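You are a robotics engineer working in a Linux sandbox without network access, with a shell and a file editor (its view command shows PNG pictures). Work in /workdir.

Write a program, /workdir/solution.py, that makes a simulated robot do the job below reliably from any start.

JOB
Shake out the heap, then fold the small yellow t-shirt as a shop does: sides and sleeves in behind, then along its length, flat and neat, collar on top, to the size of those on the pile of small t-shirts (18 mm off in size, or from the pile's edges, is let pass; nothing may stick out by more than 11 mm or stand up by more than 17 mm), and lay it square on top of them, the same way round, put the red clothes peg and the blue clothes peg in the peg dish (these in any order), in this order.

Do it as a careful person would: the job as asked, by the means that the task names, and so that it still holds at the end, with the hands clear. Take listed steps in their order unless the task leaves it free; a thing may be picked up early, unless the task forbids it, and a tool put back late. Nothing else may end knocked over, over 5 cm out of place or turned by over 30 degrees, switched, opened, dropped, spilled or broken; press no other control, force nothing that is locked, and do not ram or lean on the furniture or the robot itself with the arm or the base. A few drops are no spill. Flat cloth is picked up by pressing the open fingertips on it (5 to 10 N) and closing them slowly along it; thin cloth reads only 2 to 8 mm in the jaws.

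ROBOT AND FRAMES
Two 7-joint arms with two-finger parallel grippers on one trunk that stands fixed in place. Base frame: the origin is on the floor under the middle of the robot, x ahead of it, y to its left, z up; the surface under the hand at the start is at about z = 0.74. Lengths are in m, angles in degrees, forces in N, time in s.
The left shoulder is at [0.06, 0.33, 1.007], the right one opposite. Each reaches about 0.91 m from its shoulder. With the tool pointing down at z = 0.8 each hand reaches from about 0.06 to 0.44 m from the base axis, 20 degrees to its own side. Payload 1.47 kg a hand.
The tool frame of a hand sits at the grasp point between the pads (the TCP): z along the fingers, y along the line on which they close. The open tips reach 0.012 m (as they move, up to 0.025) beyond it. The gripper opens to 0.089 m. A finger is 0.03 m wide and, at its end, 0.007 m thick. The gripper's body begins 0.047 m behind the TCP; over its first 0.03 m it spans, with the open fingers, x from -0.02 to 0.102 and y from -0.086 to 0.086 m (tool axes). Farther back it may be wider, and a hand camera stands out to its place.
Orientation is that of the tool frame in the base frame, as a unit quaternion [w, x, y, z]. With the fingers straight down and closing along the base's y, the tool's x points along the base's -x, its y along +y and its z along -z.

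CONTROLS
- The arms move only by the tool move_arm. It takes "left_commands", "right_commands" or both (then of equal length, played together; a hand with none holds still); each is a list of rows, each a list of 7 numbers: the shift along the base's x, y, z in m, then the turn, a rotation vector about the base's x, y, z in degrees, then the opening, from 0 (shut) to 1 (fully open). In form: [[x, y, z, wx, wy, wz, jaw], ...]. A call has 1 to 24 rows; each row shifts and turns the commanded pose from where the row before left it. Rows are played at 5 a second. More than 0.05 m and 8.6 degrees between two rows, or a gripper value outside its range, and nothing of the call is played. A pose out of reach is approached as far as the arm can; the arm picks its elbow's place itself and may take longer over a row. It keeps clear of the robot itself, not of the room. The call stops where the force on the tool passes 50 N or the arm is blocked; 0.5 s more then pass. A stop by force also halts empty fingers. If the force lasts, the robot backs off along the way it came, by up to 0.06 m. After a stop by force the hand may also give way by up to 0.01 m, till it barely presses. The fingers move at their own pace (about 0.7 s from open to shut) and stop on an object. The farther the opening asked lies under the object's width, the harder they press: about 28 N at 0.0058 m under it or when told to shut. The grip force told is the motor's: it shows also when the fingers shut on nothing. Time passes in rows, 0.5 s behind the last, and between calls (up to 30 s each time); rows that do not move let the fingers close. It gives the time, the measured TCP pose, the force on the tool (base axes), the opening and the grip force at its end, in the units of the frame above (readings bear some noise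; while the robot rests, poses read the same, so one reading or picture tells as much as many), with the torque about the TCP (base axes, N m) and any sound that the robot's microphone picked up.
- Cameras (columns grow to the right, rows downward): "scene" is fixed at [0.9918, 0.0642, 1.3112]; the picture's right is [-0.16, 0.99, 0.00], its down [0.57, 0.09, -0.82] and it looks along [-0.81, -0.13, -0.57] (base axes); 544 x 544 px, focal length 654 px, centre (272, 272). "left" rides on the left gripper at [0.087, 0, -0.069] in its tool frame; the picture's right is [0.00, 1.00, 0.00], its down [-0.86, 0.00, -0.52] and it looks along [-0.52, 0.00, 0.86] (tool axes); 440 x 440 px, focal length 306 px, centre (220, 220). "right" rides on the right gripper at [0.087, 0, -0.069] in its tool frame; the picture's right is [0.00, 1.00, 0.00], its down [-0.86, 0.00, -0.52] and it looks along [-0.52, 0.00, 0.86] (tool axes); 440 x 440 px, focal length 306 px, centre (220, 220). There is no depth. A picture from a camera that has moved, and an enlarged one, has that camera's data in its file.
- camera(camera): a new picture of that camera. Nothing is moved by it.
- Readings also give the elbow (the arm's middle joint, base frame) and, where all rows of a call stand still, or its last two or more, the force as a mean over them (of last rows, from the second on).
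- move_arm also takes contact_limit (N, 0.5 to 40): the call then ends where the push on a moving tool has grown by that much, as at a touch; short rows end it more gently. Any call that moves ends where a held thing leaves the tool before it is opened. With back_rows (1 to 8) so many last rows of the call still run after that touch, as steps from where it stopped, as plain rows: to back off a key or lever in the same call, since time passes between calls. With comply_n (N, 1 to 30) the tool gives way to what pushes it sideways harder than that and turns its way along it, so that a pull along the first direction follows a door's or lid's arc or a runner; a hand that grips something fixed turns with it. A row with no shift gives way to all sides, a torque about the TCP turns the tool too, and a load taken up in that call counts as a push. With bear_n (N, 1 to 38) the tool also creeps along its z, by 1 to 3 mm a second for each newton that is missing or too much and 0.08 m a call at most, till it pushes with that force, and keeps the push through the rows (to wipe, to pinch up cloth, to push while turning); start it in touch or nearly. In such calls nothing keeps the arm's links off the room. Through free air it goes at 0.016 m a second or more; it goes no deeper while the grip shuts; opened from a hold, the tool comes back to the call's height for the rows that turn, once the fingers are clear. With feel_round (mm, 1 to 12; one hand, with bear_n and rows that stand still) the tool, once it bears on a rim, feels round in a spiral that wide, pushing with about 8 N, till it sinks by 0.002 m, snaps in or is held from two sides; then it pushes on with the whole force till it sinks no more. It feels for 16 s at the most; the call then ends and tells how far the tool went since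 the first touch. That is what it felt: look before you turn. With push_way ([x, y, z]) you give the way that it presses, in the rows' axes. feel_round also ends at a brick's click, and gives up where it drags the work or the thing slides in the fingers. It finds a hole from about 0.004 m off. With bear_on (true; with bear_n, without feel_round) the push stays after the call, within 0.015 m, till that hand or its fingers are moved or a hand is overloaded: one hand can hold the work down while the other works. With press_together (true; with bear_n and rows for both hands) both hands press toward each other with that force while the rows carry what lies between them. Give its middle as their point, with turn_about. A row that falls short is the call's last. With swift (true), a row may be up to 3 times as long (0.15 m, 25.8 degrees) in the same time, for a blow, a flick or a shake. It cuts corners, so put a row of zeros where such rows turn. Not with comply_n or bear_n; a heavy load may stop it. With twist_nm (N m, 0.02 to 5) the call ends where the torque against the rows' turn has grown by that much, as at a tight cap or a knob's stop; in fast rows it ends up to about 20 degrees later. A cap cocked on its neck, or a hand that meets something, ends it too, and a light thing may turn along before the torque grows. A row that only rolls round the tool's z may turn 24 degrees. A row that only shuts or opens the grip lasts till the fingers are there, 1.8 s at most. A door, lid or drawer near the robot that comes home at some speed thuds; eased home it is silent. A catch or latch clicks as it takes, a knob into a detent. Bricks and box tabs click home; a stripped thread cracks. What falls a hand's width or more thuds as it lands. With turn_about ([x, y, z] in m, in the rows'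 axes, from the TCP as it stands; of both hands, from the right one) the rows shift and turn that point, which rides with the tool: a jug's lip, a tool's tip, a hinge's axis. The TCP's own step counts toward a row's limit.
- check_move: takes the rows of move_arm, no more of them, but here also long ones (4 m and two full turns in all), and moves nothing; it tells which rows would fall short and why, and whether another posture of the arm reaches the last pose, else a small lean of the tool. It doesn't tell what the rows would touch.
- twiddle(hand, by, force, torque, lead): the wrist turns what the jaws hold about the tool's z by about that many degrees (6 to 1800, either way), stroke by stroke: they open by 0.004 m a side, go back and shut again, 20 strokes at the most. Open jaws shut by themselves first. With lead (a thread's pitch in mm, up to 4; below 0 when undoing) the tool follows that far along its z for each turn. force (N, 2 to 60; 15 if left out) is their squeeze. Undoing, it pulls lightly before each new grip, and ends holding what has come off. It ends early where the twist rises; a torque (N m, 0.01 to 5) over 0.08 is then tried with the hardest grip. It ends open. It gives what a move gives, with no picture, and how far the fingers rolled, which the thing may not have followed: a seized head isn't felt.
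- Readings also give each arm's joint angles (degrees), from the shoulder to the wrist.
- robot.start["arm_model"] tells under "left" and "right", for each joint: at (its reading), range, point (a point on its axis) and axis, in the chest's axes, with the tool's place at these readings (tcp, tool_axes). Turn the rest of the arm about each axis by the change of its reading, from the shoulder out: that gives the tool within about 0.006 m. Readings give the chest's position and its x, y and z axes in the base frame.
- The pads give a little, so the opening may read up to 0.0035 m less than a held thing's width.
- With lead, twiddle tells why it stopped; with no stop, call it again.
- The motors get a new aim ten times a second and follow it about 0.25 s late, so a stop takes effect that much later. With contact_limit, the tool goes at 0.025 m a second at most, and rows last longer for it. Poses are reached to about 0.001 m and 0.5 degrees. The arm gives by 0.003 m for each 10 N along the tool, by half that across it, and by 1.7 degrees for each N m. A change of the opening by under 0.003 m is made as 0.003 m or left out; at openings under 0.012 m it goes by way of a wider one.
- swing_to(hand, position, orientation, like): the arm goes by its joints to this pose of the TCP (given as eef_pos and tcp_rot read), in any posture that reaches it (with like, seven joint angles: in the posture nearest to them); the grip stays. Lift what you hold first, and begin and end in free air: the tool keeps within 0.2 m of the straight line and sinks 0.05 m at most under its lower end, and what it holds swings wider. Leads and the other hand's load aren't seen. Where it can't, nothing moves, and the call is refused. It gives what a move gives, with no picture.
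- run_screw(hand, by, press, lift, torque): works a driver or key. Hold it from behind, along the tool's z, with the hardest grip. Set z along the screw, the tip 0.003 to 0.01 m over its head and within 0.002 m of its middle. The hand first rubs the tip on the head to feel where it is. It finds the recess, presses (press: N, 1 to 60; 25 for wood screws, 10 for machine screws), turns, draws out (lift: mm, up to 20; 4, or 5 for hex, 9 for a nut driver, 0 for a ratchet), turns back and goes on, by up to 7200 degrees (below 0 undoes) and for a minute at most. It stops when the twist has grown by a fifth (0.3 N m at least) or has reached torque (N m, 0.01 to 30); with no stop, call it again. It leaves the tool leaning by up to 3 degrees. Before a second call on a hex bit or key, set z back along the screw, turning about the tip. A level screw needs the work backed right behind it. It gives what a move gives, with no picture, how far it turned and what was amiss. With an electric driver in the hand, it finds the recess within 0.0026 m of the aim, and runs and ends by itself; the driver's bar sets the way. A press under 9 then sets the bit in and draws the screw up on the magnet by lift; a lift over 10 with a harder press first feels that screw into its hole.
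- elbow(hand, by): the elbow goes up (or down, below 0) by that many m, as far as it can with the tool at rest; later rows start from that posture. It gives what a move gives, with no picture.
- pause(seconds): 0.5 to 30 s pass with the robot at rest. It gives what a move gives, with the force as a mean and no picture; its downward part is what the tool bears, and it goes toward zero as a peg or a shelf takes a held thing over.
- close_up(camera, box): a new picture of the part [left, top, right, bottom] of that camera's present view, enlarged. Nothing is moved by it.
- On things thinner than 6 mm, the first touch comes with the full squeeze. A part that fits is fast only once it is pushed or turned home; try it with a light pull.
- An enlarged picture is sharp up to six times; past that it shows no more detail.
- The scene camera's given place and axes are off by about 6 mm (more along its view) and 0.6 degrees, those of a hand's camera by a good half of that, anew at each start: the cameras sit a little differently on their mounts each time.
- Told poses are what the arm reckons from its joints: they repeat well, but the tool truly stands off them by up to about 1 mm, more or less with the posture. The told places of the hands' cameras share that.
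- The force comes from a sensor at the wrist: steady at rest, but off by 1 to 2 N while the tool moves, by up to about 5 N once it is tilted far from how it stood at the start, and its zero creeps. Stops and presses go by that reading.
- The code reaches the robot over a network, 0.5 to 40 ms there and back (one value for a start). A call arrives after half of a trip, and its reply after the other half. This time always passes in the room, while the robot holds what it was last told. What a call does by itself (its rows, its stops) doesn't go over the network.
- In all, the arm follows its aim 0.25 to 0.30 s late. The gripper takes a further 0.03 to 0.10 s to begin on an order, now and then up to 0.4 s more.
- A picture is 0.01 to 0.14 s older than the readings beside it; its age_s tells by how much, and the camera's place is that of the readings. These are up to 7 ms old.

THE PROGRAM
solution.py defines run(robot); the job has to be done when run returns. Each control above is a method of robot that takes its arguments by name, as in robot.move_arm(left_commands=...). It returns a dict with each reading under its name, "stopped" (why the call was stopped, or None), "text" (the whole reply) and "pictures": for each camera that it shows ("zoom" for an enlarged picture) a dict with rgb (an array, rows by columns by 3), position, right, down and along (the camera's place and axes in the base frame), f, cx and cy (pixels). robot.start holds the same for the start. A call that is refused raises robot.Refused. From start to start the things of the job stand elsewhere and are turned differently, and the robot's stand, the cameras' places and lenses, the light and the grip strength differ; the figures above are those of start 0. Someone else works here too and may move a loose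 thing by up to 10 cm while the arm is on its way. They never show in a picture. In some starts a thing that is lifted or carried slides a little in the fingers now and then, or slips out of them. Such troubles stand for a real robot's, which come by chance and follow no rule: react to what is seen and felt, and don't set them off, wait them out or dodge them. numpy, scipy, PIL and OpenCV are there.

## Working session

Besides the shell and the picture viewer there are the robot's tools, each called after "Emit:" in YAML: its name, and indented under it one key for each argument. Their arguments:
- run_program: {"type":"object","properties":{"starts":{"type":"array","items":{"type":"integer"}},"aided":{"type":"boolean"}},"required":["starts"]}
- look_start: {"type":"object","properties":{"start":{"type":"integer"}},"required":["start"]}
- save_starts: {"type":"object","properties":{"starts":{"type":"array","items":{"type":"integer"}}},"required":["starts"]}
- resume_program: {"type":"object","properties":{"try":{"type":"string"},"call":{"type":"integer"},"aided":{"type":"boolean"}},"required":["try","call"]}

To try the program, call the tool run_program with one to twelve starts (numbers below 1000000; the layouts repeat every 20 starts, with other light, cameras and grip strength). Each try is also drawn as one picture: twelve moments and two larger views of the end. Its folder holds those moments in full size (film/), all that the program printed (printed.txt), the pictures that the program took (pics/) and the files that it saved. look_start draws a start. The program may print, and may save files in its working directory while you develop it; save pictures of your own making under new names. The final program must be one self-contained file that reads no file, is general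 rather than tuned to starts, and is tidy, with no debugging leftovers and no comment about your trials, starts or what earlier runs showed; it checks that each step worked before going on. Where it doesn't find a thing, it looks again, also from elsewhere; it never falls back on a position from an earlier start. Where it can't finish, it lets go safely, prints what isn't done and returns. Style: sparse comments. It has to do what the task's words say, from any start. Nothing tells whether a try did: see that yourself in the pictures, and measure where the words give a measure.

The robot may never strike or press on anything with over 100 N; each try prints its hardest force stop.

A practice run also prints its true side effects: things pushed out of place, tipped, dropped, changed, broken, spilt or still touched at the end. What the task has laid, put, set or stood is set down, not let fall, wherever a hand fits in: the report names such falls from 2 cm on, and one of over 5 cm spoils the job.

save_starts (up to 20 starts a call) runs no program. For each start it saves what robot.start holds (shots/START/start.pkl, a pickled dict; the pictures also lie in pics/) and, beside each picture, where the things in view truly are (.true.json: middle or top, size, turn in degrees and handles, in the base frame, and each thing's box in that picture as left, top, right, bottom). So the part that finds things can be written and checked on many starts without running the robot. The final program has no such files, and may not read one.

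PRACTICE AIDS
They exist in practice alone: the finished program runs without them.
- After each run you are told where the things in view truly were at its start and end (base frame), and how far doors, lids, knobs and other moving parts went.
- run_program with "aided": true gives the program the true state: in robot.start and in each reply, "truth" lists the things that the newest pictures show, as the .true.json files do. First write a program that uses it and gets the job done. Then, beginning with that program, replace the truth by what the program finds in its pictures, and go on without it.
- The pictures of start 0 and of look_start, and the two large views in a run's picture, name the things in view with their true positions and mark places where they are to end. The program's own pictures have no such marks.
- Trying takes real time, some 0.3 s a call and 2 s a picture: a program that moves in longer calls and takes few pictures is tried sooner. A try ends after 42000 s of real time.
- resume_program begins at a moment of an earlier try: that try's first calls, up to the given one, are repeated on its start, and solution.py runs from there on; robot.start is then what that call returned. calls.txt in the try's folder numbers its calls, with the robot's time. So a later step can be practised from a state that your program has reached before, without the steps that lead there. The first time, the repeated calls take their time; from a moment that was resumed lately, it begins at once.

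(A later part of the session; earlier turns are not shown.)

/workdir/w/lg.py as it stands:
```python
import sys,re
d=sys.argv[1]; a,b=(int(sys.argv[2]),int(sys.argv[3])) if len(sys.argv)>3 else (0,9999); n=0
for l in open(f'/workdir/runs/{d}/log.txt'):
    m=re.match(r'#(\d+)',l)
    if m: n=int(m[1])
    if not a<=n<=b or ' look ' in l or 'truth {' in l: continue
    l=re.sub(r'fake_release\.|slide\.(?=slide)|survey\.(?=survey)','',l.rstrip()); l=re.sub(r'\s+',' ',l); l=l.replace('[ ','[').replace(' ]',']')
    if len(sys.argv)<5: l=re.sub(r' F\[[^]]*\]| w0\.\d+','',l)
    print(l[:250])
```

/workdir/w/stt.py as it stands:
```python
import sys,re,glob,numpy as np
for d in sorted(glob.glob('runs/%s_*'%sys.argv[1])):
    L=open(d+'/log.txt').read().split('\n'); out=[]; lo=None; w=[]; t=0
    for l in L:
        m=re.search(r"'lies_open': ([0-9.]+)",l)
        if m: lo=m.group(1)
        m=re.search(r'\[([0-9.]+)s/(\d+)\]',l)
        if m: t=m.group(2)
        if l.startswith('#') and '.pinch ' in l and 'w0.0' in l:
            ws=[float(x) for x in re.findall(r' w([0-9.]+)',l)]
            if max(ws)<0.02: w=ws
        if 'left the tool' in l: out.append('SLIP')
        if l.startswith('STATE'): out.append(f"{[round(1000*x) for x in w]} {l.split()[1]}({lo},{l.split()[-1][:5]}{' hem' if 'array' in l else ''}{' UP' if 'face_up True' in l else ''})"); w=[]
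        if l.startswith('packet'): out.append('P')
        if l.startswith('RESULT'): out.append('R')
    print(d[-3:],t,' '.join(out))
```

```bash
cd /workdir; rm -f w/a.png; python3 w/strip.py 024 601,602,603,606,609,616,617,619; python3 w/lg.py 024_start603 0 999 F | tail -120
```

```text
#166 [308.2s/7949] dev_shirt.stack.turn_round.slide l:[0.647 -0.123 0.827] F[-0.2 -0.1 0.3] w0.0888 J[36 56 3 59 -3 53 92] r:[0.572 -0.233 0.823] F[0.3 0.1 -0.1] w0.0885 J[45 25 -37 115 21 47 123]
#167 [310.4s/7956] dev_shirt.stack.turn_round.park.travel l:[0.56 0.189 1.043] F[0. -0.2 0.] w0.0888 J[8 8 8 95 -1 77 17]
#168 [312.8s/7967] dev_shirt.stack.turn_round.packet.find.peek.travel r:[0.554 -0.18 1.048] F[0.2 -0.1 -0.9] w0.0885 J[61 -16 -38 127 -33 40 42]
packet [0.617 -0.179] -179.6503 0.2502 0.1985
push (0, 28) (array([0.653, -0.761]), np.float64(92.65840431409431)) to [0.503 -0.454] 30.0
#170 [315.0s/7979] dev_shirt.stack.push_pile.travel r:[0.643 -0.797 0.867] F[0.6 0.3 0.6] w0.0 J[111 -57 -138 69 -18 44 50]
#171 [315.9s/7983] dev_shirt.stack.push_pile r:[0.643 -0.797 0.812] F[0. -0.1 -0.3] w0.0 J[112 -61 -141 71 -18 38 49]
#172 [318.3s/7998] dev_shirt.stack.push_pile r:[0.643 -0.797 0.767] F[-0.1 0. -0.4] w0.0 J[113 -65 -142 70 -20 34 49]
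#173 [322.4s/8037] dev_shirt.stack.push_pile r:[0.594 -0.564 0.867] F[0. 0.1 -0.9] w0.0 J[93 -40 -117 114 -19 33 40]
#174 [324.4s/8048] dev_shirt.stack.push_pile.find_pile.find.peek.travel r:[0.444 -0.455 1.073] F[0.2 0.1 -0.7] w0.0888 J[32 -52 -42 141 -37 53 9]
#175 [325.9s/8055] dev_shirt.stack.push_pile.find_pile.find.peek.travel.raise_elbow r:[0.444 -0.455 1.072] F[0.2 0.4 -0.7] w0.0888 J[-9 -37 -11 144 5 44 -23]
 > right hand out of reach, approached as far as the arm can: row 1
 thing small folded green t-shirt [0.51, -0.446, 0.771] -60.0 0
 thing small folded blue t-shirt [0.511, -0.452, 0.75] -62.0 0
pile [0.513 -0.45] 28.9042 [0.244 0.212]
#177 [328.1s/8068] dev_shirt.stack.packet.find.peek.travel r:[0.557 -0.181 1.048] F[-0.2 0.1 -0.5] w0.0888 J[-9 -14 27 129 -6 34 23]
packet [0.618 -0.179] -179.3791 0.2501 0.1992
#179 [331.2s/8083] dev_shirt.stack.scoop.travel l:[0.498 -0.1 0.851] F[-0.4 -0.2 -0.3] w0.0501 J[36 24 3 119 -61 1 3] r:[0.493 -0.251 0.849] F[0.2 0.1 -0.6] w0.0495 J[-18 -3 34 158 18 -5 85]
#180 [333.8s/8108] dev_shirt.stack.scoop l:[0.498 -0.102 0.778] F[-0.6 0.2 1.7] w0.0501 J[67 40 -34 113 -70 -18 26] r:[0.492 -0.251 0.776] F[-0.2 0.4 0.] w0.0495 J[-93 -33 115 143 116 19 10]
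#181 [337.3s/8219] dev_shirt.stack.scoop l:[0.517 -0.101 0.769] F[-1.4 0.1 4.] w0.0027 J[64 43 -33 110 -70 -19 25] r:[0.512 -0.253 0.768] F[0.5 -0.3 3.6] w0.0036 J[-97 -38 117 140 117 22 10]
#182 [339.8s/8258] dev_shirt.stack.scoop.release l:[0.487 -0.1 0.838] F[-0.6 -0.4 -0.3] w0.0267 J[45 25 -7 120 -66 -3 11] r:[0.479 -0.253 0.836] F[-0.2 0. -0.8] w0.0267 J[-77 -7 102 149 90 -2 24]
#183 [343.0s/8267] dev_shirt.stack.park.travel l:[0.56 0.189 1.044] F[-0.2 -0.3 -0.3] w0.0888 J[12 8 5 94 -1 78 16]
#184 [345.7s/8275] dev_shirt.stack.packet.find.peek.travel r:[0.56 -0.18 1.048] F[0. -0.1 -0.5] w0.0885 J[-52 -29 64 127 29 38 -2]
packet [0.628 -0.18] -179.9147 0.244 0.2001
#186 [348.1s/8282] dev_shirt.stack.scoop.travel l:[0.518 -0.102 0.849] F[-0.3 -0.4 -0.2] w0.0495 J[35 26 3 118 -49 0 -10] r:[0.508 -0.251 0.847] F[0.1 0.2 -0.6] w0.0495 J[-79 -13 101 147 77 5 38]
#187 [349.9s/8286] dev_shirt.stack.scoop.untwist r:[0.507 -0.252 0.96] F[0. 0.1 -0.7] w0.0495 J[-51 -37 61 145 58 35 57]
#188 [351.5s/8289] dev_shirt.stack.scoop.untwist.swing r:[0.508 -0.251 0.96] F[0.1 0.1 -0.4] w0.0495 J[-54 -39 62 145 61 37 56]
#189 [352.6s/8292] dev_shirt.stack.scoop.untwist.travel r:[0.508 -0.251 0.848] F[0.3 0.2 -0.6] w0.0495 J[-78 -17 98 146 81 8 36]
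#190 [354.0s/8306] dev_shirt.stack.scoop l:[0.52 -0.1 0.779] F[-0.2 -0.2 -0.4] w0.0495 J[55 38 -21 115 -53 -14 2] r:[0.509 -0.252 0.777] F[0.1 0.2 -0.5] w0.0495 J[-97 -34 117 141 114 19 12]
#191 [361.7s/8529] dev_shirt.stack.scoop l:[0.536 -0.103 0.77] F[-2. 0.4 4.6] w0.0087 J[51 41 -18 111 -53 -13 1] r:[0.527 -0.252 0.767] F[0.3 -0.1 3.8] w0.0036 J[-100 -39 120 137 115 21 12]
#192 [363.3s/8563] dev_shirt.stack.scoop.release l:[0.505 -0.102 0.837] F[-0.2 -0.6 -0.6] w0.0267 J[46 26 -8 119 -54 -4 -2] r:[0.494 -0.252 0.834] F[0.2 0. -0.5] w0.0264 J[-84 -13 107 147 88 3 29]
#193 [365.7s/8568] dev_shirt.stack.park.travel l:[0.56 0.19 1.044] F[0.1 -0.4 -0.4] w0.0885 J[13 8 3 95 0 77 16]
#194 [368.3s/8575] dev_shirt.stack.packet.find.peek.travel r:[0.569 -0.18 1.048] F[-0.2 0.2 -0.8] w0.0888 J[-53 -26 65 125 26 37 0]
packet [0.637 -0.181] -179.4945 0.2417 0.2021
#196 [370.8s/8584] dev_shirt.stack.scoop.travel l:[0.526 -0.103 0.849] F[-0.1 -0.2 -0.5] w0.0495 J[36 27 2 116 -48 0 -10] r:[0.52 -0.253 0.847] F[-0.2 -0.2 -0.5] w0.0501 J[-88 -14 107 145 76 6 38]
#197 [372.6s/8588] dev_shirt.stack.scoop.untwist r:[0.52 -0.253 0.961] F[0. -0.1 -0.6] w0.0501 J[-54 -34 63 143 57 34 57]
#198 [374.1s/8591] dev_shirt.stack.scoop.untwist.swing r:[0.52 -0.254 0.96] F[0.2 0.1 -0.4] w0.0501 J[-55 -35 63 143 58 34 57]
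#199 [375.4s/8595] dev_shirt.stack.scoop.untwist.travel r:[0.52 -0.253 0.847] F[0.1 -0.3 -0.7] w0.0501 J[-87 -14 107 145 77 6 37]
#200 [376.7s/8610] dev_shirt.stack.scoop l:[0.527 -0.103 0.778] F[-0.4 -0.3 -0.3] w0.0495 J[52 38 -17 114 -51 -11 -1] r:[0.52 -0.253 0.777] F[0. 0.1 -0.6] w0.0501 J[-103 -31 123 138 113 16 9]
#201 [384.4s/8863] dev_shirt.stack.scoop l:[0.544 -0.103 0.77] F[-1.4 0.3 3.7] w0.0087 J[48 41 -15 110 -52 -11 -2] r:[0.539 -0.253 0.767] F[0.3 0.1 3.6] w0.0048 J[-106 -36 124 135 114 19 10]
#202 [386.2s/8903] dev_shirt.stack.scoop.release l:[0.513 -0.103 0.838] F[-0.2 -0.2 -0.4] w0.0267 J[43 27 -5 118 -51 -3 -5] r:[0.507 -0.254 0.835] F[-0.1 -0.2 -0.7] w0.0267 J[-95 -11 116 146 84 2 29]
#203 [388.6s/8910] dev_shirt.stack.park.travel l:[0.56 0.19 1.043] F[0. -0.2 -0.3] w0.0888 J[14 8 2 95 0 77 16]
#204 [391.2s/8915] dev_shirt.stack.packet.find.peek.travel r:[0.578 -0.181 1.048] F[-0.1 -0.1 -0.6] w0.0888 J[-54 -24 67 124 22 36 2]
packet [0.645 -0.179] -179.7778 0.2426 0.2019
#206 [393.8s/8922] dev_shirt.stack.scoop.travel l:[0.537 -0.1 0.85] F[-0.5 -0.1 -0.5] w0.0495 J[35 28 3 116 -44 0 -16] r:[0.523 -0.252 0.847] F[-0.3 0.5 -0.7] w0.0501 J[-95 -11 116 145 73 2 40]
#207 [395.7s/8925] dev_shirt.stack.scoop.untwist r:[0.524 -0.253 0.96] F[-0.1 0.2 -0.6] w0.0501 J[-53 -31 62 143 55 31 59]
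#208 [397.3s/8929] dev_shirt.stack.scoop.untwist.swing r:[0.523 -0.252 0.961] F[-0.1 0.1 -0.7] w0.0501 J[-55 -34 64 143 58 33 57]
#209 [398.5s/8931] dev_shirt.stack.scoop.untwist.travel r:[0.523 -0.252 0.847] F[-0.1 -0.4 -1.] w0.0501 J[-89 -15 109 144 78 6 37]
#210 [399.8s/8945] dev_shirt.stack.scoop l:[0.537 -0.1 0.779] F[-0.2 0. -0.6] w0.0495 J[48 38 -14 114 -45 -11 -8] r:[0.524 -0.25 0.777] F[0.1 0.2 -0.6] w0.0501 J[-104 -32 124 137 113 16 10]
#211 [407.6s/9157] dev_shirt.stack.scoop l:[0.556 -0.1 0.77] F[-0.9 -0.1 4.3] w0.0069 J[45 41 -11 110 -45 -10 -10] r:[0.542 -0.252 0.767] F[-2.6 0. 5.5] w0.0075 J[-107 -36 125 134 112 18 12]
#212 [410.3s/9233] dev_shirt.stack.lay_on_pile.carry l:[0.681 -0.097 1.034] F[0.3 -0.4 -1.4] w0.0063 J[5 48 46 59 -16 56 -55] r:[0.675 -0.251 1.04] F[0.2 0.1 -0.6] w0.0045 J[-140 -44 116 61 43 95 77]
#213 [413.4s/9308] dev_shirt.stack.lay_on_pile.carry l:[0.343 -0.444 1.037] F[-0.2 -0.1 -1.1] w0.006 J[57 47 23 60 -34 32 28] r:[0.429 -0.578 1.044] F[0.3 0.3 -0.4] w0.0045 J[-107 -10 67 107 11 81 18]
#214 [416.4s/9395] dev_shirt.stack.lay_on_pile.carry l:[0.538 -0.341 0.822] F[-2.9 -1.2 4.6] w0.0063 J[40 66 24 58 -31 23 7] r:[0.628 -0.47 0.822] F[-1.2 0. 2.1] w0.0045 J[-54 45 50 94 -35 61 68]
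#215 [418.7s/9456] dev_shirt.stack.lay_on_pile.release l:[0.567 -0.325 0.885] F[-0.1 -0.2 -0.5] w0.0264 J[37 62 27 55 -28 31 1] r:[0.656 -0.454 0.89] F[0.3 0.1 0.] w0.0264 J[-49 44 52 83 -32 72 67]
#216 [421.7s/9464] dev_shirt.stack.misfit.park.travel l:[0.56 0.19 1.045] F[0. -0.3 -0.3] w0.0888 J[-3 8 20 95 -3 77 18]
#217 [424.8s/9471] dev_shirt.stack.misfit.packet.find.peek.travel r:[0.454 -0.45 1.09] F[0.1 0.1 -0.5] w0.0888 J[-138 56 135 137 -44 60 16]
#218 [426.1s/9474] dev_shirt.stack.misfit.packet.find.peek.travel.raise_elbow r:[0.454 -0.45 1.089] F[0.1 0.1 -0.6] w0.0888 J[-174 38 158 140 -7 46 -12]
 > right hand out of reach, approached as far as the arm can: row 1
#219 [429.8s/9484] dev_shirt.stack.misfit.packet.find.peek.untwist.swing r:[0.453 -0.45 1.089] F[-0.1 0.3 -0.7] w0.0888 J[-47 -37 19 138 33 54 -43]
#221 [431.1s/9490] dev_shirt.stack.misfit.packet.find.peek.travel r:[0.448 -0.395 1.089] F[0.2 -0.3 -0.6] w0.0888 J[-44 -44 23 142 34 54 -36]
packet [0.499 -0.396] 33.8319 0.2257 0.2741
RESULT [-0.013 -0.023 0.007 0.105] (array([0.014, 0.054]), np.float64(4.927750567954661)) [0.226 0.274]
WORST 0.1049
#223 [432.4s/9494] dev_shirt.stereo.peek.travel r:[0.436 -0.511 1.035] F[0.3 0.6 -0.7] w0.0888 J[-47 -32 13 144 35 46 -55]
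#225 [433.6s/9498] dev_shirt.stereo.peek.travel r:[0.436 -0.39 1.036] F[-0.1 -0.2 -0.8] w0.0888 J[-41 -46 25 151 39 47 -39]
SLIDE [0.499 -0.396] [0.008 0.008] 0 0.041
#227 [436.1s/9505] dev_shirt.slide.travel l:[0.509 -0.323 0.873] F[-0.1 0.1 -0.2] w0.0888 J[50 55 9 61 -10 38 136] r:[0.483 -0.461 0.876] F[-0.1 -0.2 -0.5] w0.0888 J[-115 -25 94 129 31 54 63]
#228 [437.5s/9530] dev_shirt.slide l:[0.51 -0.325 0.805] F[0.1 -0.4 -0.7] w0.0888 J[52 64 8 54 -10 39 136] r:[0.484 -0.46 0.807] F[0.4 0. 0.5] w0.0888 J[-128 -30 110 131 41 45 58]
#229 [440.6s/9656] dev_shirt.slide l:[0.522 -0.324 0.786] F[-1.3 -0.2 3.6] w0.0891 J[51 67 8 51 -10 38 135] r:[0.492 -0.454 0.799] F[-1.2 -2.5 4.5] w0.0897 J[-130 -31 113 130 43 45 58]
#230 [442.2s/9689] dev_shirt.slide l:[0.522 -0.322 0.846] F[-0.1 0. -0.5] w0.0888 J[51 62 8 51 -9 44 134] r:[0.491 -0.452 0.862] F[0.3 0. -0.2] w0.0888 J[-118 -26 98 129 34 52 63]
#231 [444.9s/9698] dev_shirt.misfit.park.travel l:[0.56 0.188 1.045] F[0.2 0.2 -0.4] w0.0888 J[0 8 17 95 -2 77 18]
#232 [446.9s/9705] dev_shirt.misfit.packet.find.peek.travel r:[0.454 -0.45 1.089] F[0.2 0. -0.6] w0.0888 J[-48 -38 21 139 35 53 -44]
#234 [448.2s/9710] dev_shirt.misfit.packet.find.peek.travel r:[0.451 -0.395 1.087] F[0. -0.2 -0.6] w0.0888 J[-45 -44 25 141 36 54 -37]
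packet [0.506 -0.393] 34.2187 0.2184 0.2742
RESULT [-0.017 -0.022 0.007 0.103] (array([0.022, 0.053]), np.float64(5.314565716744966)) [0.218 0.274]
#236 [449.6s/9715] restore_pile.find_pile.packet.find.peek.travel r:[0.455 -0.451 1.091] F[0. 0.2 -0.6] w0.0888 J[-48 -37 20 138 34 54 -44]
#238 [450.9s/9720] restore_pile.find_pile.packet.find.peek.travel r:[0.451 -0.393 1.088] F[0. -0.1 -0.8] w0.0888 J[-45 -44 25 142 36 54 -37]
packet [0.506 -0.394] 34.6584 0.2203 0.275
pile [0.513 -0.451] 29.3439 [0.244 0.212]
push (16, 0) (array([0.454, -0.362]), np.float64(299.34385140686305)) to [0.609 -0.631] 2.6584
#240 [452.6s/9726] restore_pile.push_pile.travel r:[0.436 -0.329 0.858] F[0.5 -0.4 -0.2] w0.0888 J[-70 -48 79 148 46 46 34]
#241 [454.2s/9730] restore_pile.push_pile.travel.raise_elbow r:[0.436 -0.329 0.86] F[0.1 -0.2 -0.4] w0.0888 J[-40 -17 47 152 -4 34 70]
 > right hand out of reach, approached as far as the arm can: row 1
#242 [455.2s/9742] restore_pile.push_pile r:[0.436 -0.329 0.803] F[0.3 -0.6 -0.1] w0.0888 J[-54 -4 59 152 -28 26 91]
#243 [457.9s/9818] restore_pile.push_pile r:[0.436 -0.33 0.761] F[-0.5 0.1 3.2] w0.0888 J[-51 12 51 149 -59 27 114]
 > stopped in row 3 (right hand): the force on the tool changed by as much as was asked; the commanded pose now lies on the row's line, as far along as the tool got
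#244 [459.6s/9856] restore_pile.push_pile.travel r:[0.422 -0.306 0.858] F[0.4 -0.2 -0.2] w0.0888 J[-34 -19 46 154 -2 34 73]
#245 [460.5s/9859] restore_pile.push_pile r:[0.424 -0.308 0.803] F[0.4 0.3 -0.3] w0.0888 J[-49 -7 58 155 -23 25 90]
#246 [463.0s/9887] restore_pile.push_pile r:[0.423 -0.307 0.76] F[0.2 -0.7 2.8] w0.0888 J[-52 11 56 151 -59 28 118]
#247 [467.6s/10016] restore_pile.push_pile r:[0.593 -0.463 0.859] F[0.3 0. 0.1] w0.0888 J[-50 28 47 109 -44 57 107]
#248 [469.2s/10022] restore_pile.push_pile.find_pile.packet.find.peek.travel r:[0.55 -0.63 1.088] F[0. 0.3 -0.4] w0.0888 J[-118 39 100 107 -32 52 -12]
#249 [470.7s/10026] restore_pile.push_pile.find_pile.packet.find.peek.travel.raise_elbow r:[0.55 -0.631 1.088] F[0. 0.3 -0.5] w0.0888 J[-128 9 95 108 11 47 -40]
 > right hand out of reach, approached as far as the arm can: row 1
#250 [473.4s/10038] restore_pile.push_pile.find_pile.packet.find.peek.untwist.swing r:[0.55 -0.63 1.087] F[0. 0.1 -0.8] w0.0888 J[-43 0 6 107 24 50 -49]
 thing small folded green t-shirt [0.611, -0.632, 0.771] -84.0 0
 thing small folded blue t-shirt [0.613, -0.63, 0.75] -85.0 0
#252 [475.4s/10048] restore_pile.push_pile.find_pile.packet.find.peek.travel r:[0.576 -0.583 1.089] F[0.1 -0.1 -0.5] w0.0888 J[-40 -2 9 109 22 46 -42]
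packet [0.635 -0.578] 10.0632 0.2128 0.2758
pile [0.618 -0.633] 4.7487 [0.244 0.212]
push (16, 0) (array([0.648, -0.524]), np.float64(274.74868331927127)) to [0.612 -0.657] 2.6584
#254 [477.4s/10056] restore_pile.push_pile.travel r:[0.644 -0.488 0.858] F[0.1 -0.2 -0.1] w0.0888 J[-14 29 4 97 -22 51 89]
#255 [478.3s/10072] restore_pile.push_pile r:[0.645 -0.486 0.805] F[0.6 -0.1 0.5] w0.0888 J[-13 34 2 98 -24 45 92]
#256 [481.0s/10160] restore_pile.push_pile r:[0.645 -0.488 0.762] F[-0.3 -0.2 2.5] w0.0888 J[-12 39 1 98 -25 41 93]
 > stopped in row 3 (right hand): the force on the tool changed by as much as was asked; the commanded pose now lies on the row's line, as far along as the tool got
#257 [482.5s/10181] restore_pile.push_pile.travel r:[0.642 -0.461 0.858] F[-0.2 -0.3 -0.3] w0.0888 J[-10 28 2 99 -21 51 90]
#258 [484.2s/10188] restore_pile.push_pile r:[0.643 -0.462 0.804] F[0.4 -0.4 -0.2] w0.0888 J[-9 34 1 100 -23 45 93]
#259 [486.5s/10220] restore_pile.push_pile r:[0.643 -0.461 0.761] F[-0.1 -0.8 2.5] w0.0888 J[-9 38 1 100 -26 41 96]
#260 [489.5s/10302] restore_pile.push_pile r:[0.642 -0.487 0.857] F[0.2 -0.2 -0.4] w0.0888 J[-13 30 3 97 -22 52 90]
#261 [491.9s/10308] restore_pile.push_pile.find_pile.packet.find.peek.travel r:[0.554 -0.657 1.089] F[0.1 0.2 -0.6] w0.0888 J[-44 4 5 102 24 52 -51]
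 thing small folded green t-shirt [0.613, -0.661, 0.771] -84.0 0
 thing small folded blue t-shirt [0.615, -0.659, 0.75] -86.0 0
#263 [494.0s/10315] restore_pile.push_pile.find_pile.packet.find.peek.travel r:[0.576 -0.612 1.089] F[0.2 0. -0.8] w0.0888 J[-41 2 7 106 23 48 -45]
packet [0.637 -0.607] 8.53 0.2134 0.2755
pile [0.618 -0.662] 3.2154 [0.244 0.212]
#265 [495.8s/10321] park.travel r:[0.426 -0.28 1.26] F[-0.4 0.1 -0.4] w0.0888 J[-36 -45 23 114 25 76 -14]
#266 [497.5s/10328] peek.travel r:[0.543 -0.722 1.038] F[0.5 0.3 0.8] w0.0888 J[-43 12 -3 99 30 50 -62]
 thing red patch plug [0.819, -0.867, 0.747] -90.0 90
 thing white patch plug [0.819, -0.894, 0.747] -90.0 90
 thing white patch plug [0.819, -0.928, 0.747] -90.0 90
#268 [498.9s/10334] peek.travel r:[0.541 -0.602 1.034] F[0.3 -0.2 -0.6] w0.0888 J[-36 -3 1 119 26 40 -51]
```

View /workdir/w/a.png

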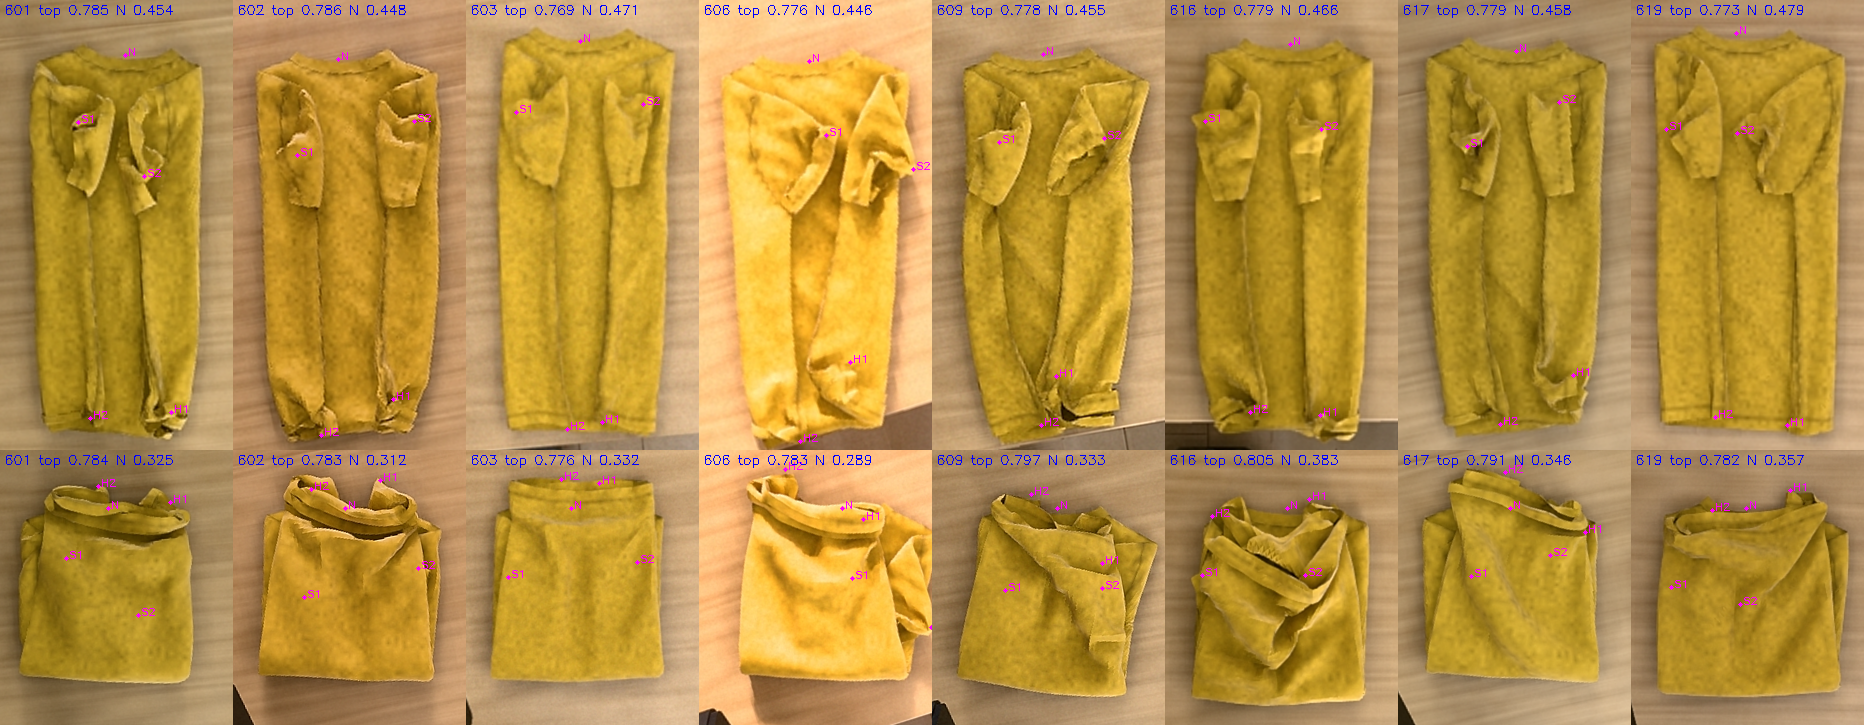

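```bash
cd /workdir; for s in 601 602 603 606 609 616 617 619; do echo == $s; python3 w/lg.py 024_start$s 0 999 F | grep -A4 '^strip' | head -5 | sed 's/ J\[[^]]*\]//g'; python3 w/lg.py 024_start$s 0 999 F | grep 'turn_round.slide ' | head -2 | sed 's/ J\[[^]]*\]//g';  done; head -30 runs/024_start603/calls.txt | cut -c1-200
```

```text
== 601
strip [0.365 -0.258] -5.0848 0.4711 [0.181 0.185 0.193 0.197 0.201 0.201 0.203 0.201 0.203 0.203 0.205 0.205 0.205 0.207 0.209 0.207 0.211 0.213 0.213 0.213]
#83 [153.3s/4172] dev_shirt.fold_length.pinch.travel l:[0.386 -0.181 0.839] F[-0.2 0.1 0.] w0.0396 r:[0.365 -0.33 0.836] F[0.1 -0.4 0.2] w0.0404
#84 [154.7s/4204] dev_shirt.fold_length.pinch l:[0.387 -0.182 0.771] F[-0.5 0.6 3.9] w0.04 r:[0.368 -0.33 0.77] F[0.7 -0.5 5.7] w0.0408
#85 [157.2s/4326] dev_shirt.fold_length.pinch l:[0.387 -0.18 0.783] F[-0.3 -0.1 -0.3] w0.006 r:[0.366 -0.33 0.782] F[0. -0.5 0.3] w0.0032
#86 [158.8s/4393] dev_shirt.fold_length.hem_over.carry l:[0.267 -0.171 0.798] F[0.7 -0.2 -0.2] w0.006 r:[0.255 -0.319 0.798] F[0. -0.2 0.1] w0.0032
#98 [177.8s/4865] dev_shirt.stack.turn_round.slide l:[0.57 -0.202 0.764] F[-0.5 -0.1 3.9] w0.0892 r:[0.627 -0.326 0.766] F[0.1 -0.5 0.9] w0.0888
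#99 [180.8s/5025] dev_shirt.stack.turn_round.slide l:[0.614 -0.17 0.764] F[-1.6 0.1 4.9] w0.0892 r:[0.514 -0.254 0.759] F[1.3 -1.7 4.3] w0.0896
== 602
strip [0.368 -0.259] -10.5728 0.4664 [0.172 0.186 0.196 0.201 0.204 0.206 0.209 0.213 0.213 0.215 0.215 0.215 0.214 0.215 0.216 0.221 0.221 0.224 0.222 0.22]
#74 [135.6s/3478] dev_shirt.fold_length.pinch.travel l:[0.385 -0.181 0.838] F[0.3 0.1 0.1] w0.0403 r:[0.366 -0.332 0.837] F[0. 0. 0.1] w0.0403
#75 [137.0s/3521] dev_shirt.fold_length.pinch l:[0.386 -0.183 0.77] F[0. 0.9 3.6] w0.0403 r:[0.368 -0.332 0.768] F[-0.3 0. 4.5] w0.0407
#76 [139.6s/3652] dev_shirt.fold_length.pinch l:[0.385 -0.181 0.783] F[0.5 0. 0.] w0.0041 r:[0.367 -0.331 0.781] F[0.1 0.2 0.1] w0.007
#77 [140.9s/3713] dev_shirt.fold_length.hem_over.carry l:[0.257 -0.157 0.797] F[0.3 -0.2 -0.1] w0.0041 r:[0.249 -0.306 0.798] F[0.2 0. -0.4] w0.0067
#90 [164.1s/4234] dev_shirt.stack.turn_round.slide l:[0.56 -0.237 0.764] F[0.3 -0.5 2.8] w0.0892 r:[0.622 -0.361 0.764] F[0. -0.1 1.3] w0.0888
#91 [167.8s/4443] dev_shirt.stack.turn_round.slide l:[0.639 -0.2 0.766] F[-1.6 0.5 5.2] w0.0884 r:[0.544 -0.286 0.758] F[0.7 -1.6 5.] w0.0895
== 603
strip [0.37 -0.232] -5.1397 0.4926 [0.191 0.195 0.197 0.199 0.201 0.201 0.205 0.207 0.205 0.205 0.207 0.209 0.211 0.211 0.209 0.209 0.209 0.207 0.209 0.211]
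#134 [248.6s/6553] dev_shirt.fold_length.pinch.travel l:[0.389 -0.155 0.839] F[0. -0.2 -0.1] w0.0405 r:[0.372 -0.305 0.837] F[0. 0.3 -0.1] w0.0396
#135 [250.0s/6571] dev_shirt.fold_length.pinch l:[0.391 -0.155 0.771] F[-0.5 -0.1 4.7] w0.0405 r:[0.375 -0.304 0.768] F[0. 0.2 4.5] w0.0396
#136 [253.0s/6666] dev_shirt.fold_length.pinch l:[0.39 -0.155 0.784] F[0.2 -0.5 -0.1] w0.0045 r:[0.373 -0.303 0.781] F[0.2 0.4 -0.3] w0.0039
#137 [254.3s/6699] dev_shirt.fold_length.hem_over.carry l:[0.266 -0.142 0.797] F[0.5 -0.4 -0.4] w0.0045 r:[0.257 -0.292 0.798] F[0.3 0.5 -0.3] w0.0039
#149 [274.3s/7185] dev_shirt.stack.turn_round.slide l:[0.581 -0.187 0.763] F[-1.4 0.2 5.1] w0.0897 r:[0.65 -0.304 0.766] F[-0.4 0. 1.] w0.0888
#150 [279.2s/7443] dev_shirt.stack.turn_round.slide l:[0.66 -0.17 0.768] F[-1.2 0. 4.] w0.0891 r:[0.558 -0.25 0.759] F[0.9 -1.1 5.2] w0.0897
== 606
strip [0.408 -0.218] -17.645 0.4625 [0.165 0.172 0.176 0.181 0.181 0.186 0.189 0.193 0.194 0.196 0.198 0.201 0.202 0.206 0.227 0.229 0.225 0.22 0.221 0.225]
#120 [222.4s/6129] dev_shirt.fold_length.pinch.travel l:[0.437 -0.144 0.839] F[0.4 0. -0.1] w0.0396 r:[0.404 -0.291 0.837] F[0.1 0. 0.2] w0.0404
#121 [223.8s/6132] dev_shirt.fold_length.pinch.travel.raise_elbow l:[0.437 -0.144 0.84] F[0.2 -0.1 -0.1] w0.0396
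 > left hand out of reach, approached as far as the arm can: row 1
#122 [225.2s/6160] dev_shirt.fold_length.pinch l:[0.437 -0.144 0.768] F[0.3 0.2 0.3] w0.0396 r:[0.406 -0.291 0.77] F[1.2 -0.8 7.8] w0.0412
#136 [250.5s/6636] dev_shirt.stack.turn_round.slide l:[0.565 -0.239 0.764] F[0.4 -0.1 1.9] w0.0888 r:[0.621 -0.365 0.765] F[0.6 -0.2 1.6] w0.0888
#137 [253.6s/6766] dev_shirt.stack.turn_round.slide l:[0.628 -0.182 0.762] F[-1.2 -0.3 5.] w0.0884 r:[0.534 -0.27 0.761] F[1.5 -1.2 5.8] w0.0888
== 609
strip [0.411 -0.21] -9.9343 0.4676 [0.173 0.169 0.18 0.189 0.192 0.199 0.202 0.207 0.211 0.211 0.208 0.208 0.207 0.204 0.201 0.202 0.204 0.21 0.219 0.225]
#87 [155.3s/3801] dev_shirt.fold_length.pinch.travel l:[0.429 -0.133 0.839] F[0.4 0.3 0.4] w0.0399 r:[0.414 -0.283 0.837] F[0.4 -0.1 0.4] w0.0403
#88 [156.6s/3806] dev_shirt.fold_length.pinch.travel.raise_elbow l:[0.43 -0.133 0.839] F[0.2 -0.4 0.4] w0.0399
 > left hand out of reach, approached as far as the arm can: row 1
#89 [158.3s/3840] dev_shirt.fold_length.pinch l:[0.429 -0.133 0.769] F[0.4 0. 0.3] w0.0399 r:[0.416 -0.283 0.768] F[-0.3 -0.6 4.3] w0.0403
#107 [197.9s/4507] dev_shirt.stack.turn_round.slide l:[0.6 -0.192 0.764] F[0.8 0.1 1.8] w0.0889 r:[0.663 -0.314 0.764] F[0.3 -0.2 1.7] w0.0889
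#108 [201.5s/4716] dev_shirt.stack.turn_round.slide l:[0.644 -0.176 0.763] F[-0.4 0.1 4.5] w0.0892 r:[0.546 -0.257 0.759] F[1.4 -0.5 5.5] w0.0899
== 616
strip [0.381 -0.232] -0.0121 0.477 [0.184 0.19 0.198 0.204 0.206 0.208 0.208 0.21 0.21 0.21 0.212 0.212 0.214 0.212 0.212 0.214 0.212 0.216 0.222 0.208]
#86 [153.8s/3820] dev_shirt.fold_length.pinch.travel l:[0.39 -0.153 0.84] F[0.2 0.3 0.] w0.0404 r:[0.384 -0.304 0.837] F[-0.2 -0.2 0.] w0.04
#87 [155.1s/3849] dev_shirt.fold_length.pinch l:[0.391 -0.154 0.771] F[0.2 1. 5.1] w0.0404 r:[0.388 -0.303 0.769] F[0.8 0. 7.6] w0.0408
#88 [157.7s/3960] dev_shirt.fold_length.pinch l:[0.389 -0.152 0.783] F[0.6 0.6 0.] w0.0032 r:[0.384 -0.303 0.782] F[-0.2 -0.2 0.3] w0.0024
#89 [158.9s/4008] dev_shirt.fold_length.hem_over.carry l:[0.305 -0.153 0.798] F[-0.1 0.3 -0.1] w0.0032 r:[0.304 -0.303 0.799] F[-0.4 0.1 -0.3] w0.0024
#102 [182.0s/4403] dev_shirt.stack.turn_round.slide l:[0.63 -0.166 0.767] F[-1.6 0. 6.1] w0.09 r:[0.669 -0.296 0.764] F[-1.1 -0.4 2.9] w0.0888
#103 [184.9s/4589] dev_shirt.stack.turn_round.slide l:[0.645 -0.156 0.767] F[-1.2 0.1 4.6] w0.0892 r:[0.559 -0.257 0.762] F[1.3 -1.1 4.8] w0.0892
== 617
strip [0.333 -0.233] -11.8851 0.4778 [0.169 0.178 0.187 0.195 0.198 0.203 0.205 0.208 0.211 0.21 0.21 0.211 0.211 0.21 0.212 0.212 0.214 0.216 0.218 0.218]
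#70 [125.2s/3201] dev_shirt.fold_length.pinch.travel l:[0.355 -0.156 0.839] F[0.5 0.8 0.8] w0.0399 r:[0.337 -0.308 0.836] F[0.3 -0.4 -0.3] w0.0405
#71 [126.6s/3249] dev_shirt.fold_length.pinch l:[0.356 -0.158 0.769] F[-0.3 1. 2.6] w0.0399 r:[0.339 -0.307 0.77] F[0.9 -0.5 6.5] w0.0411
#72 [129.7s/3429] dev_shirt.fold_length.pinch l:[0.354 -0.158 0.783] F[0.3 0.8 0.5] w0.0053 r:[0.337 -0.306 0.783] F[0. 0. 0.] w0.0032
#73 [131.1s/3503] dev_shirt.fold_length.hem_over.carry l:[0.253 -0.136 0.797] F[0.2 0.7 0.6] w0.0053 r:[0.243 -0.283 0.797] F[0.4 -0.1 -0.5] w0.0027
#86 [152.3s/3933] dev_shirt.stack.turn_round.slide l:[0.565 -0.219 0.764] F[-1.4 0.4 6.1] w0.0896 r:[0.623 -0.344 0.764] F[0.1 0.1 0.8] w0.0887
#87 [155.7s/4136] dev_shirt.stack.turn_round.slide l:[0.642 -0.18 0.77] F[-1. 0.6 4.] w0.0896 r:[0.544 -0.267 0.757] F[1.2 -1. 4.5] w0.0896
== 619
strip [0.358 -0.27] 1.1781 0.4913 [0.214 0.214 0.218 0.218 0.22 0.222 0.222 0.224 0.222 0.222 0.22 0.22 0.222 0.222 0.222 0.222 0.222 0.226 0.228 0.23]
#86 [156.3s/3726] dev_shirt.fold_length.pinch.travel l:[0.374 -0.19 0.839] F[0.3 0.7 0.1] w0.0405 r:[0.367 -0.34 0.838] F[-0.1 -0.2 0.5] w0.0405
#87 [157.6s/3752] dev_shirt.fold_length.pinch l:[0.374 -0.191 0.771] F[-0.2 0.8 4.6] w0.0405 r:[0.367 -0.341 0.768] F[-0.1 0.2 5.5] w0.0405
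#88 [160.2s/3867] dev_shirt.fold_length.pinch l:[0.373 -0.19 0.783] F[0.3 0.2 0.] w0.0029 r:[0.365 -0.341 0.781] F[-0.1 -0.1 0.5] w0.004
#89 [161.8s/3942] dev_shirt.fold_length.hem_over.carry l:[0.265 -0.193 0.798] F[0.1 0.3 0.] w0.0029 r:[0.263 -0.344 0.797] F[0. -0.3 0.] w0.004
#102 [183.4s/4395] dev_shirt.stack.turn_round.slide l:[0.581 -0.207 0.766] F[0.5 -0.3 2.] w0.0887 r:[0.642 -0.329 0.765] F[-0.4 -0.4 0.6] w0.0887
#103 [187.0s/4583] dev_shirt.stack.turn_round.slide l:[0.641 -0.185 0.766] F[-1.4 0.4 4.9] w0.0883 r:[0.543 -0.269 0.759] F[0.7 -1.4 4.7] w0.0897
1 3.6 s swing_to
2 7.2 s swing_to
3 8.3 s move_arm
4 8.3 s camera
5 9.6 s move_arm
6 9.6 s camera
7 11.8 s move_arm
8 11.8 s camera
9 13.2 s move_arm
10 13.3 s camera
11 15.3 s move_arm
12 15.3 s camera
13 19.3 s move_arm
14 19.3 s camera
15 22.4 s move_arm
16 23.8 s move_arm
17 26.3 s move_arm
18 28.0 s move_arm
19 30.8 s move_arm
20 33.4 s move_arm
21 34.7 s move_arm
22 38.3 s move_arm
23 39.8 s move_arm
24 41.9 s move_arm
25 41.9 s camera
26 44.1 s move_arm
27 45.5 s move_arm
28 48.2 s move_arm
29 50.0 s move_arm
30 50.8 s move_arm
```

```bash
cd /workdir; cat w/seq.py; rm -f w/a.png; python3 w/seq.py 024 601,602,603,617 460; python3 w/stt.py 024
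```

```text
import sys; sys.path.insert(0,'/workdir/w')
from rv import *
run=sys.argv[1]; rows=[]; W=0.56; size=int(sys.argv[3])
for s in sys.argv[2].split(','):
    d=f'/workdir/runs/{run}_start{s}'; L=open(d+'/log.txt').read().split('\n')
    tags={int(m[1]):m[2] for m in (re.match(r'#(\d+) look \w+ (\S+)',l) for l in L) if m}
    ls=[l for l in looks(d) if l[3]]; k=next((k for k,l in enumerate(ls) if 'fold_side' in tags[l[1]]),len(ls)); row=[]
    for f,n,cam,t,_ in ls[k-2:k]+[l for l in ls if 'fold_side' in tags[l[1]]][:3]:
        c=ls[k-1][3]['centre']; im=ortho(load(f),c[0]-W/2-0.02,c[0]+W/2-0.02,c[1]-W/2,c[1]+W/2,W/size,0.745)[:size,:size].copy()
        for nm,q in zip(['H1','H2','S1','S2','N'],t['own_corners']+[t['neck']]):
            uv=(int((c[1]+W/2-q[1])/W*size),int((c[0]+W/2-0.02-q[0])/W*size)); cv2.circle(im,uv,2,(255,0,255),-1); cv2.putText(im,nm,(uv[0]+3,uv[1]),0,0.35,(255,0,255),1)
        cv2.putText(im,f"{s} #{n} top {t['top_z']} {t['lies_open']}",(4,14),0,0.45,(0,0,255),1); row.append(im)
    rows.append(row)
n=max(map(len,rows)); z=np.zeros((size,size,3),'u1')
save('/workdir/w/a.png',np.vstack([np.hstack(r+[z]*(n-len(r))) for r in rows]))
600 4112 [] heap(0.17,0.031) [6] line(0.37,0.069) [4, 3] spread(0.62,0.116) [4, 4] again(0.68,0.128 hem) [4, 4] laid(0.81,0.159 hem)
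601 7815 [] heap(0.17,0.031) [6] line(0.3,0.054) [4, 5] spread(0.61,0.113) [5, 5] again(0.68,0.126 hem) [3, 5] laid(0.86,0.164 hem) P P P P P P R P R P P P
602 6271 [] heap(0.17,0.031) [4] line(0.28,0.052) [5, 4] spread(0.69,0.128 hem) [4, 4] laid(0.86,0.162 hem) P P P P P P P
603 10334 [] heap(0.17,0.031) [6] line(0.35,0.063) [6, 3] spread(0.26,0.049) [4] line(0.37,0.067) [6, 4] spread(0.62,0.118) [0, 4] spread(0.62,0.117) [0, 4] spread(0.61,0.115) [0, 4] spread(0.59,0.112) [6, 5] again(0.66,0.126 hem) [4, 4] laid(0.91,0.174 hem) P P P P P P P P P R P R P P P
605 6263 [] heap(0.17,0.031) [4] line(0.29,0.054) [3, 4] spread(0.62,0.119) [0, 4] spread(0.61,0.116) [4, 4] again(0.66,0.129 hem) [4, 4] laid(0.7,0.132 hem) [4, 8] laid(0.71,0.135 hem) [4, 4] laid(0.79,0.150 hem) [3] line(0.39,0.072) [4, 3] spread(0.54,0.106)
606 8325 [] heap(0.17,0.031) [6] line(0.36,0.068) [0, 4] line(0.36,0.066) [4, 3] spread(0.28,0.053) [6] line(0.37,0.068) [4, 4] spread(0.67,0.126) [5, 4] again(0.67,0.130 hem) [4, 4] laid(0.86,0.165 hem) P P P P P P P
609 6368 [] heap(0.17,0.031) [5] line(0.39,0.072) [5, 4] spread(0.63,0.116) [3, 5] again(0.66,0.124 hem) [4, 4] laid(0.89,0.167 hem) P P P P P P P
611 6570 [] heap(0.17,0.031) [5] line(0.4,0.075) [5, 4] spread(0.55,0.106) [7, 4] again(0.53,0.102 hem) [4, 4] laid(0.75,0.146 hem) [4, 4] laid(0.78,0.150 hem) [4, 4] laid(0.76,0.147 hem) [3] line(0.4,0.075) [4, 4] spread(0.63,0.123) [6, 3] again(0.43,0.084)
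613 5521 [] heap(0.17,0.032) [5] line(0.41,0.077) [4, 3] spread(0.31,0.058) [4, 3] again(0.51,0.094) [6] line(0.27,0.050) [4, 4] spread(0.59,0.112) [4, 4] again(0.69,0.134 hem) [3, 0] again(0.69,0.135 hem) [4, 0] again(0.7,0.135 hem) [4, 0] again(0.69,0.133 hem)
616 6768 [] heap(0.17,0.033) [6] line(0.4,0.075) [4, 3] spread(0.59,0.114) [2, 4] again(0.65,0.126 hem) [4, 4] laid(0.89,0.173 hem) P P P P P P P P
617 7256 [] heap(0.17,0.031) [5] line(0.32,0.057) [4, 4] spread(0.71,0.133 hem) [4, 4] laid(0.84,0.159 hem) P P P P P P P R P R P P P
619 6871 [] heap(0.17,0.031) [6] line(0.4,0.073) [5, 2] spread(0.6,0.113) [5, 2] again(0.69,0.128 hem) [3, 3] laid(0.92,0.173 hem) P P P P P P P
```

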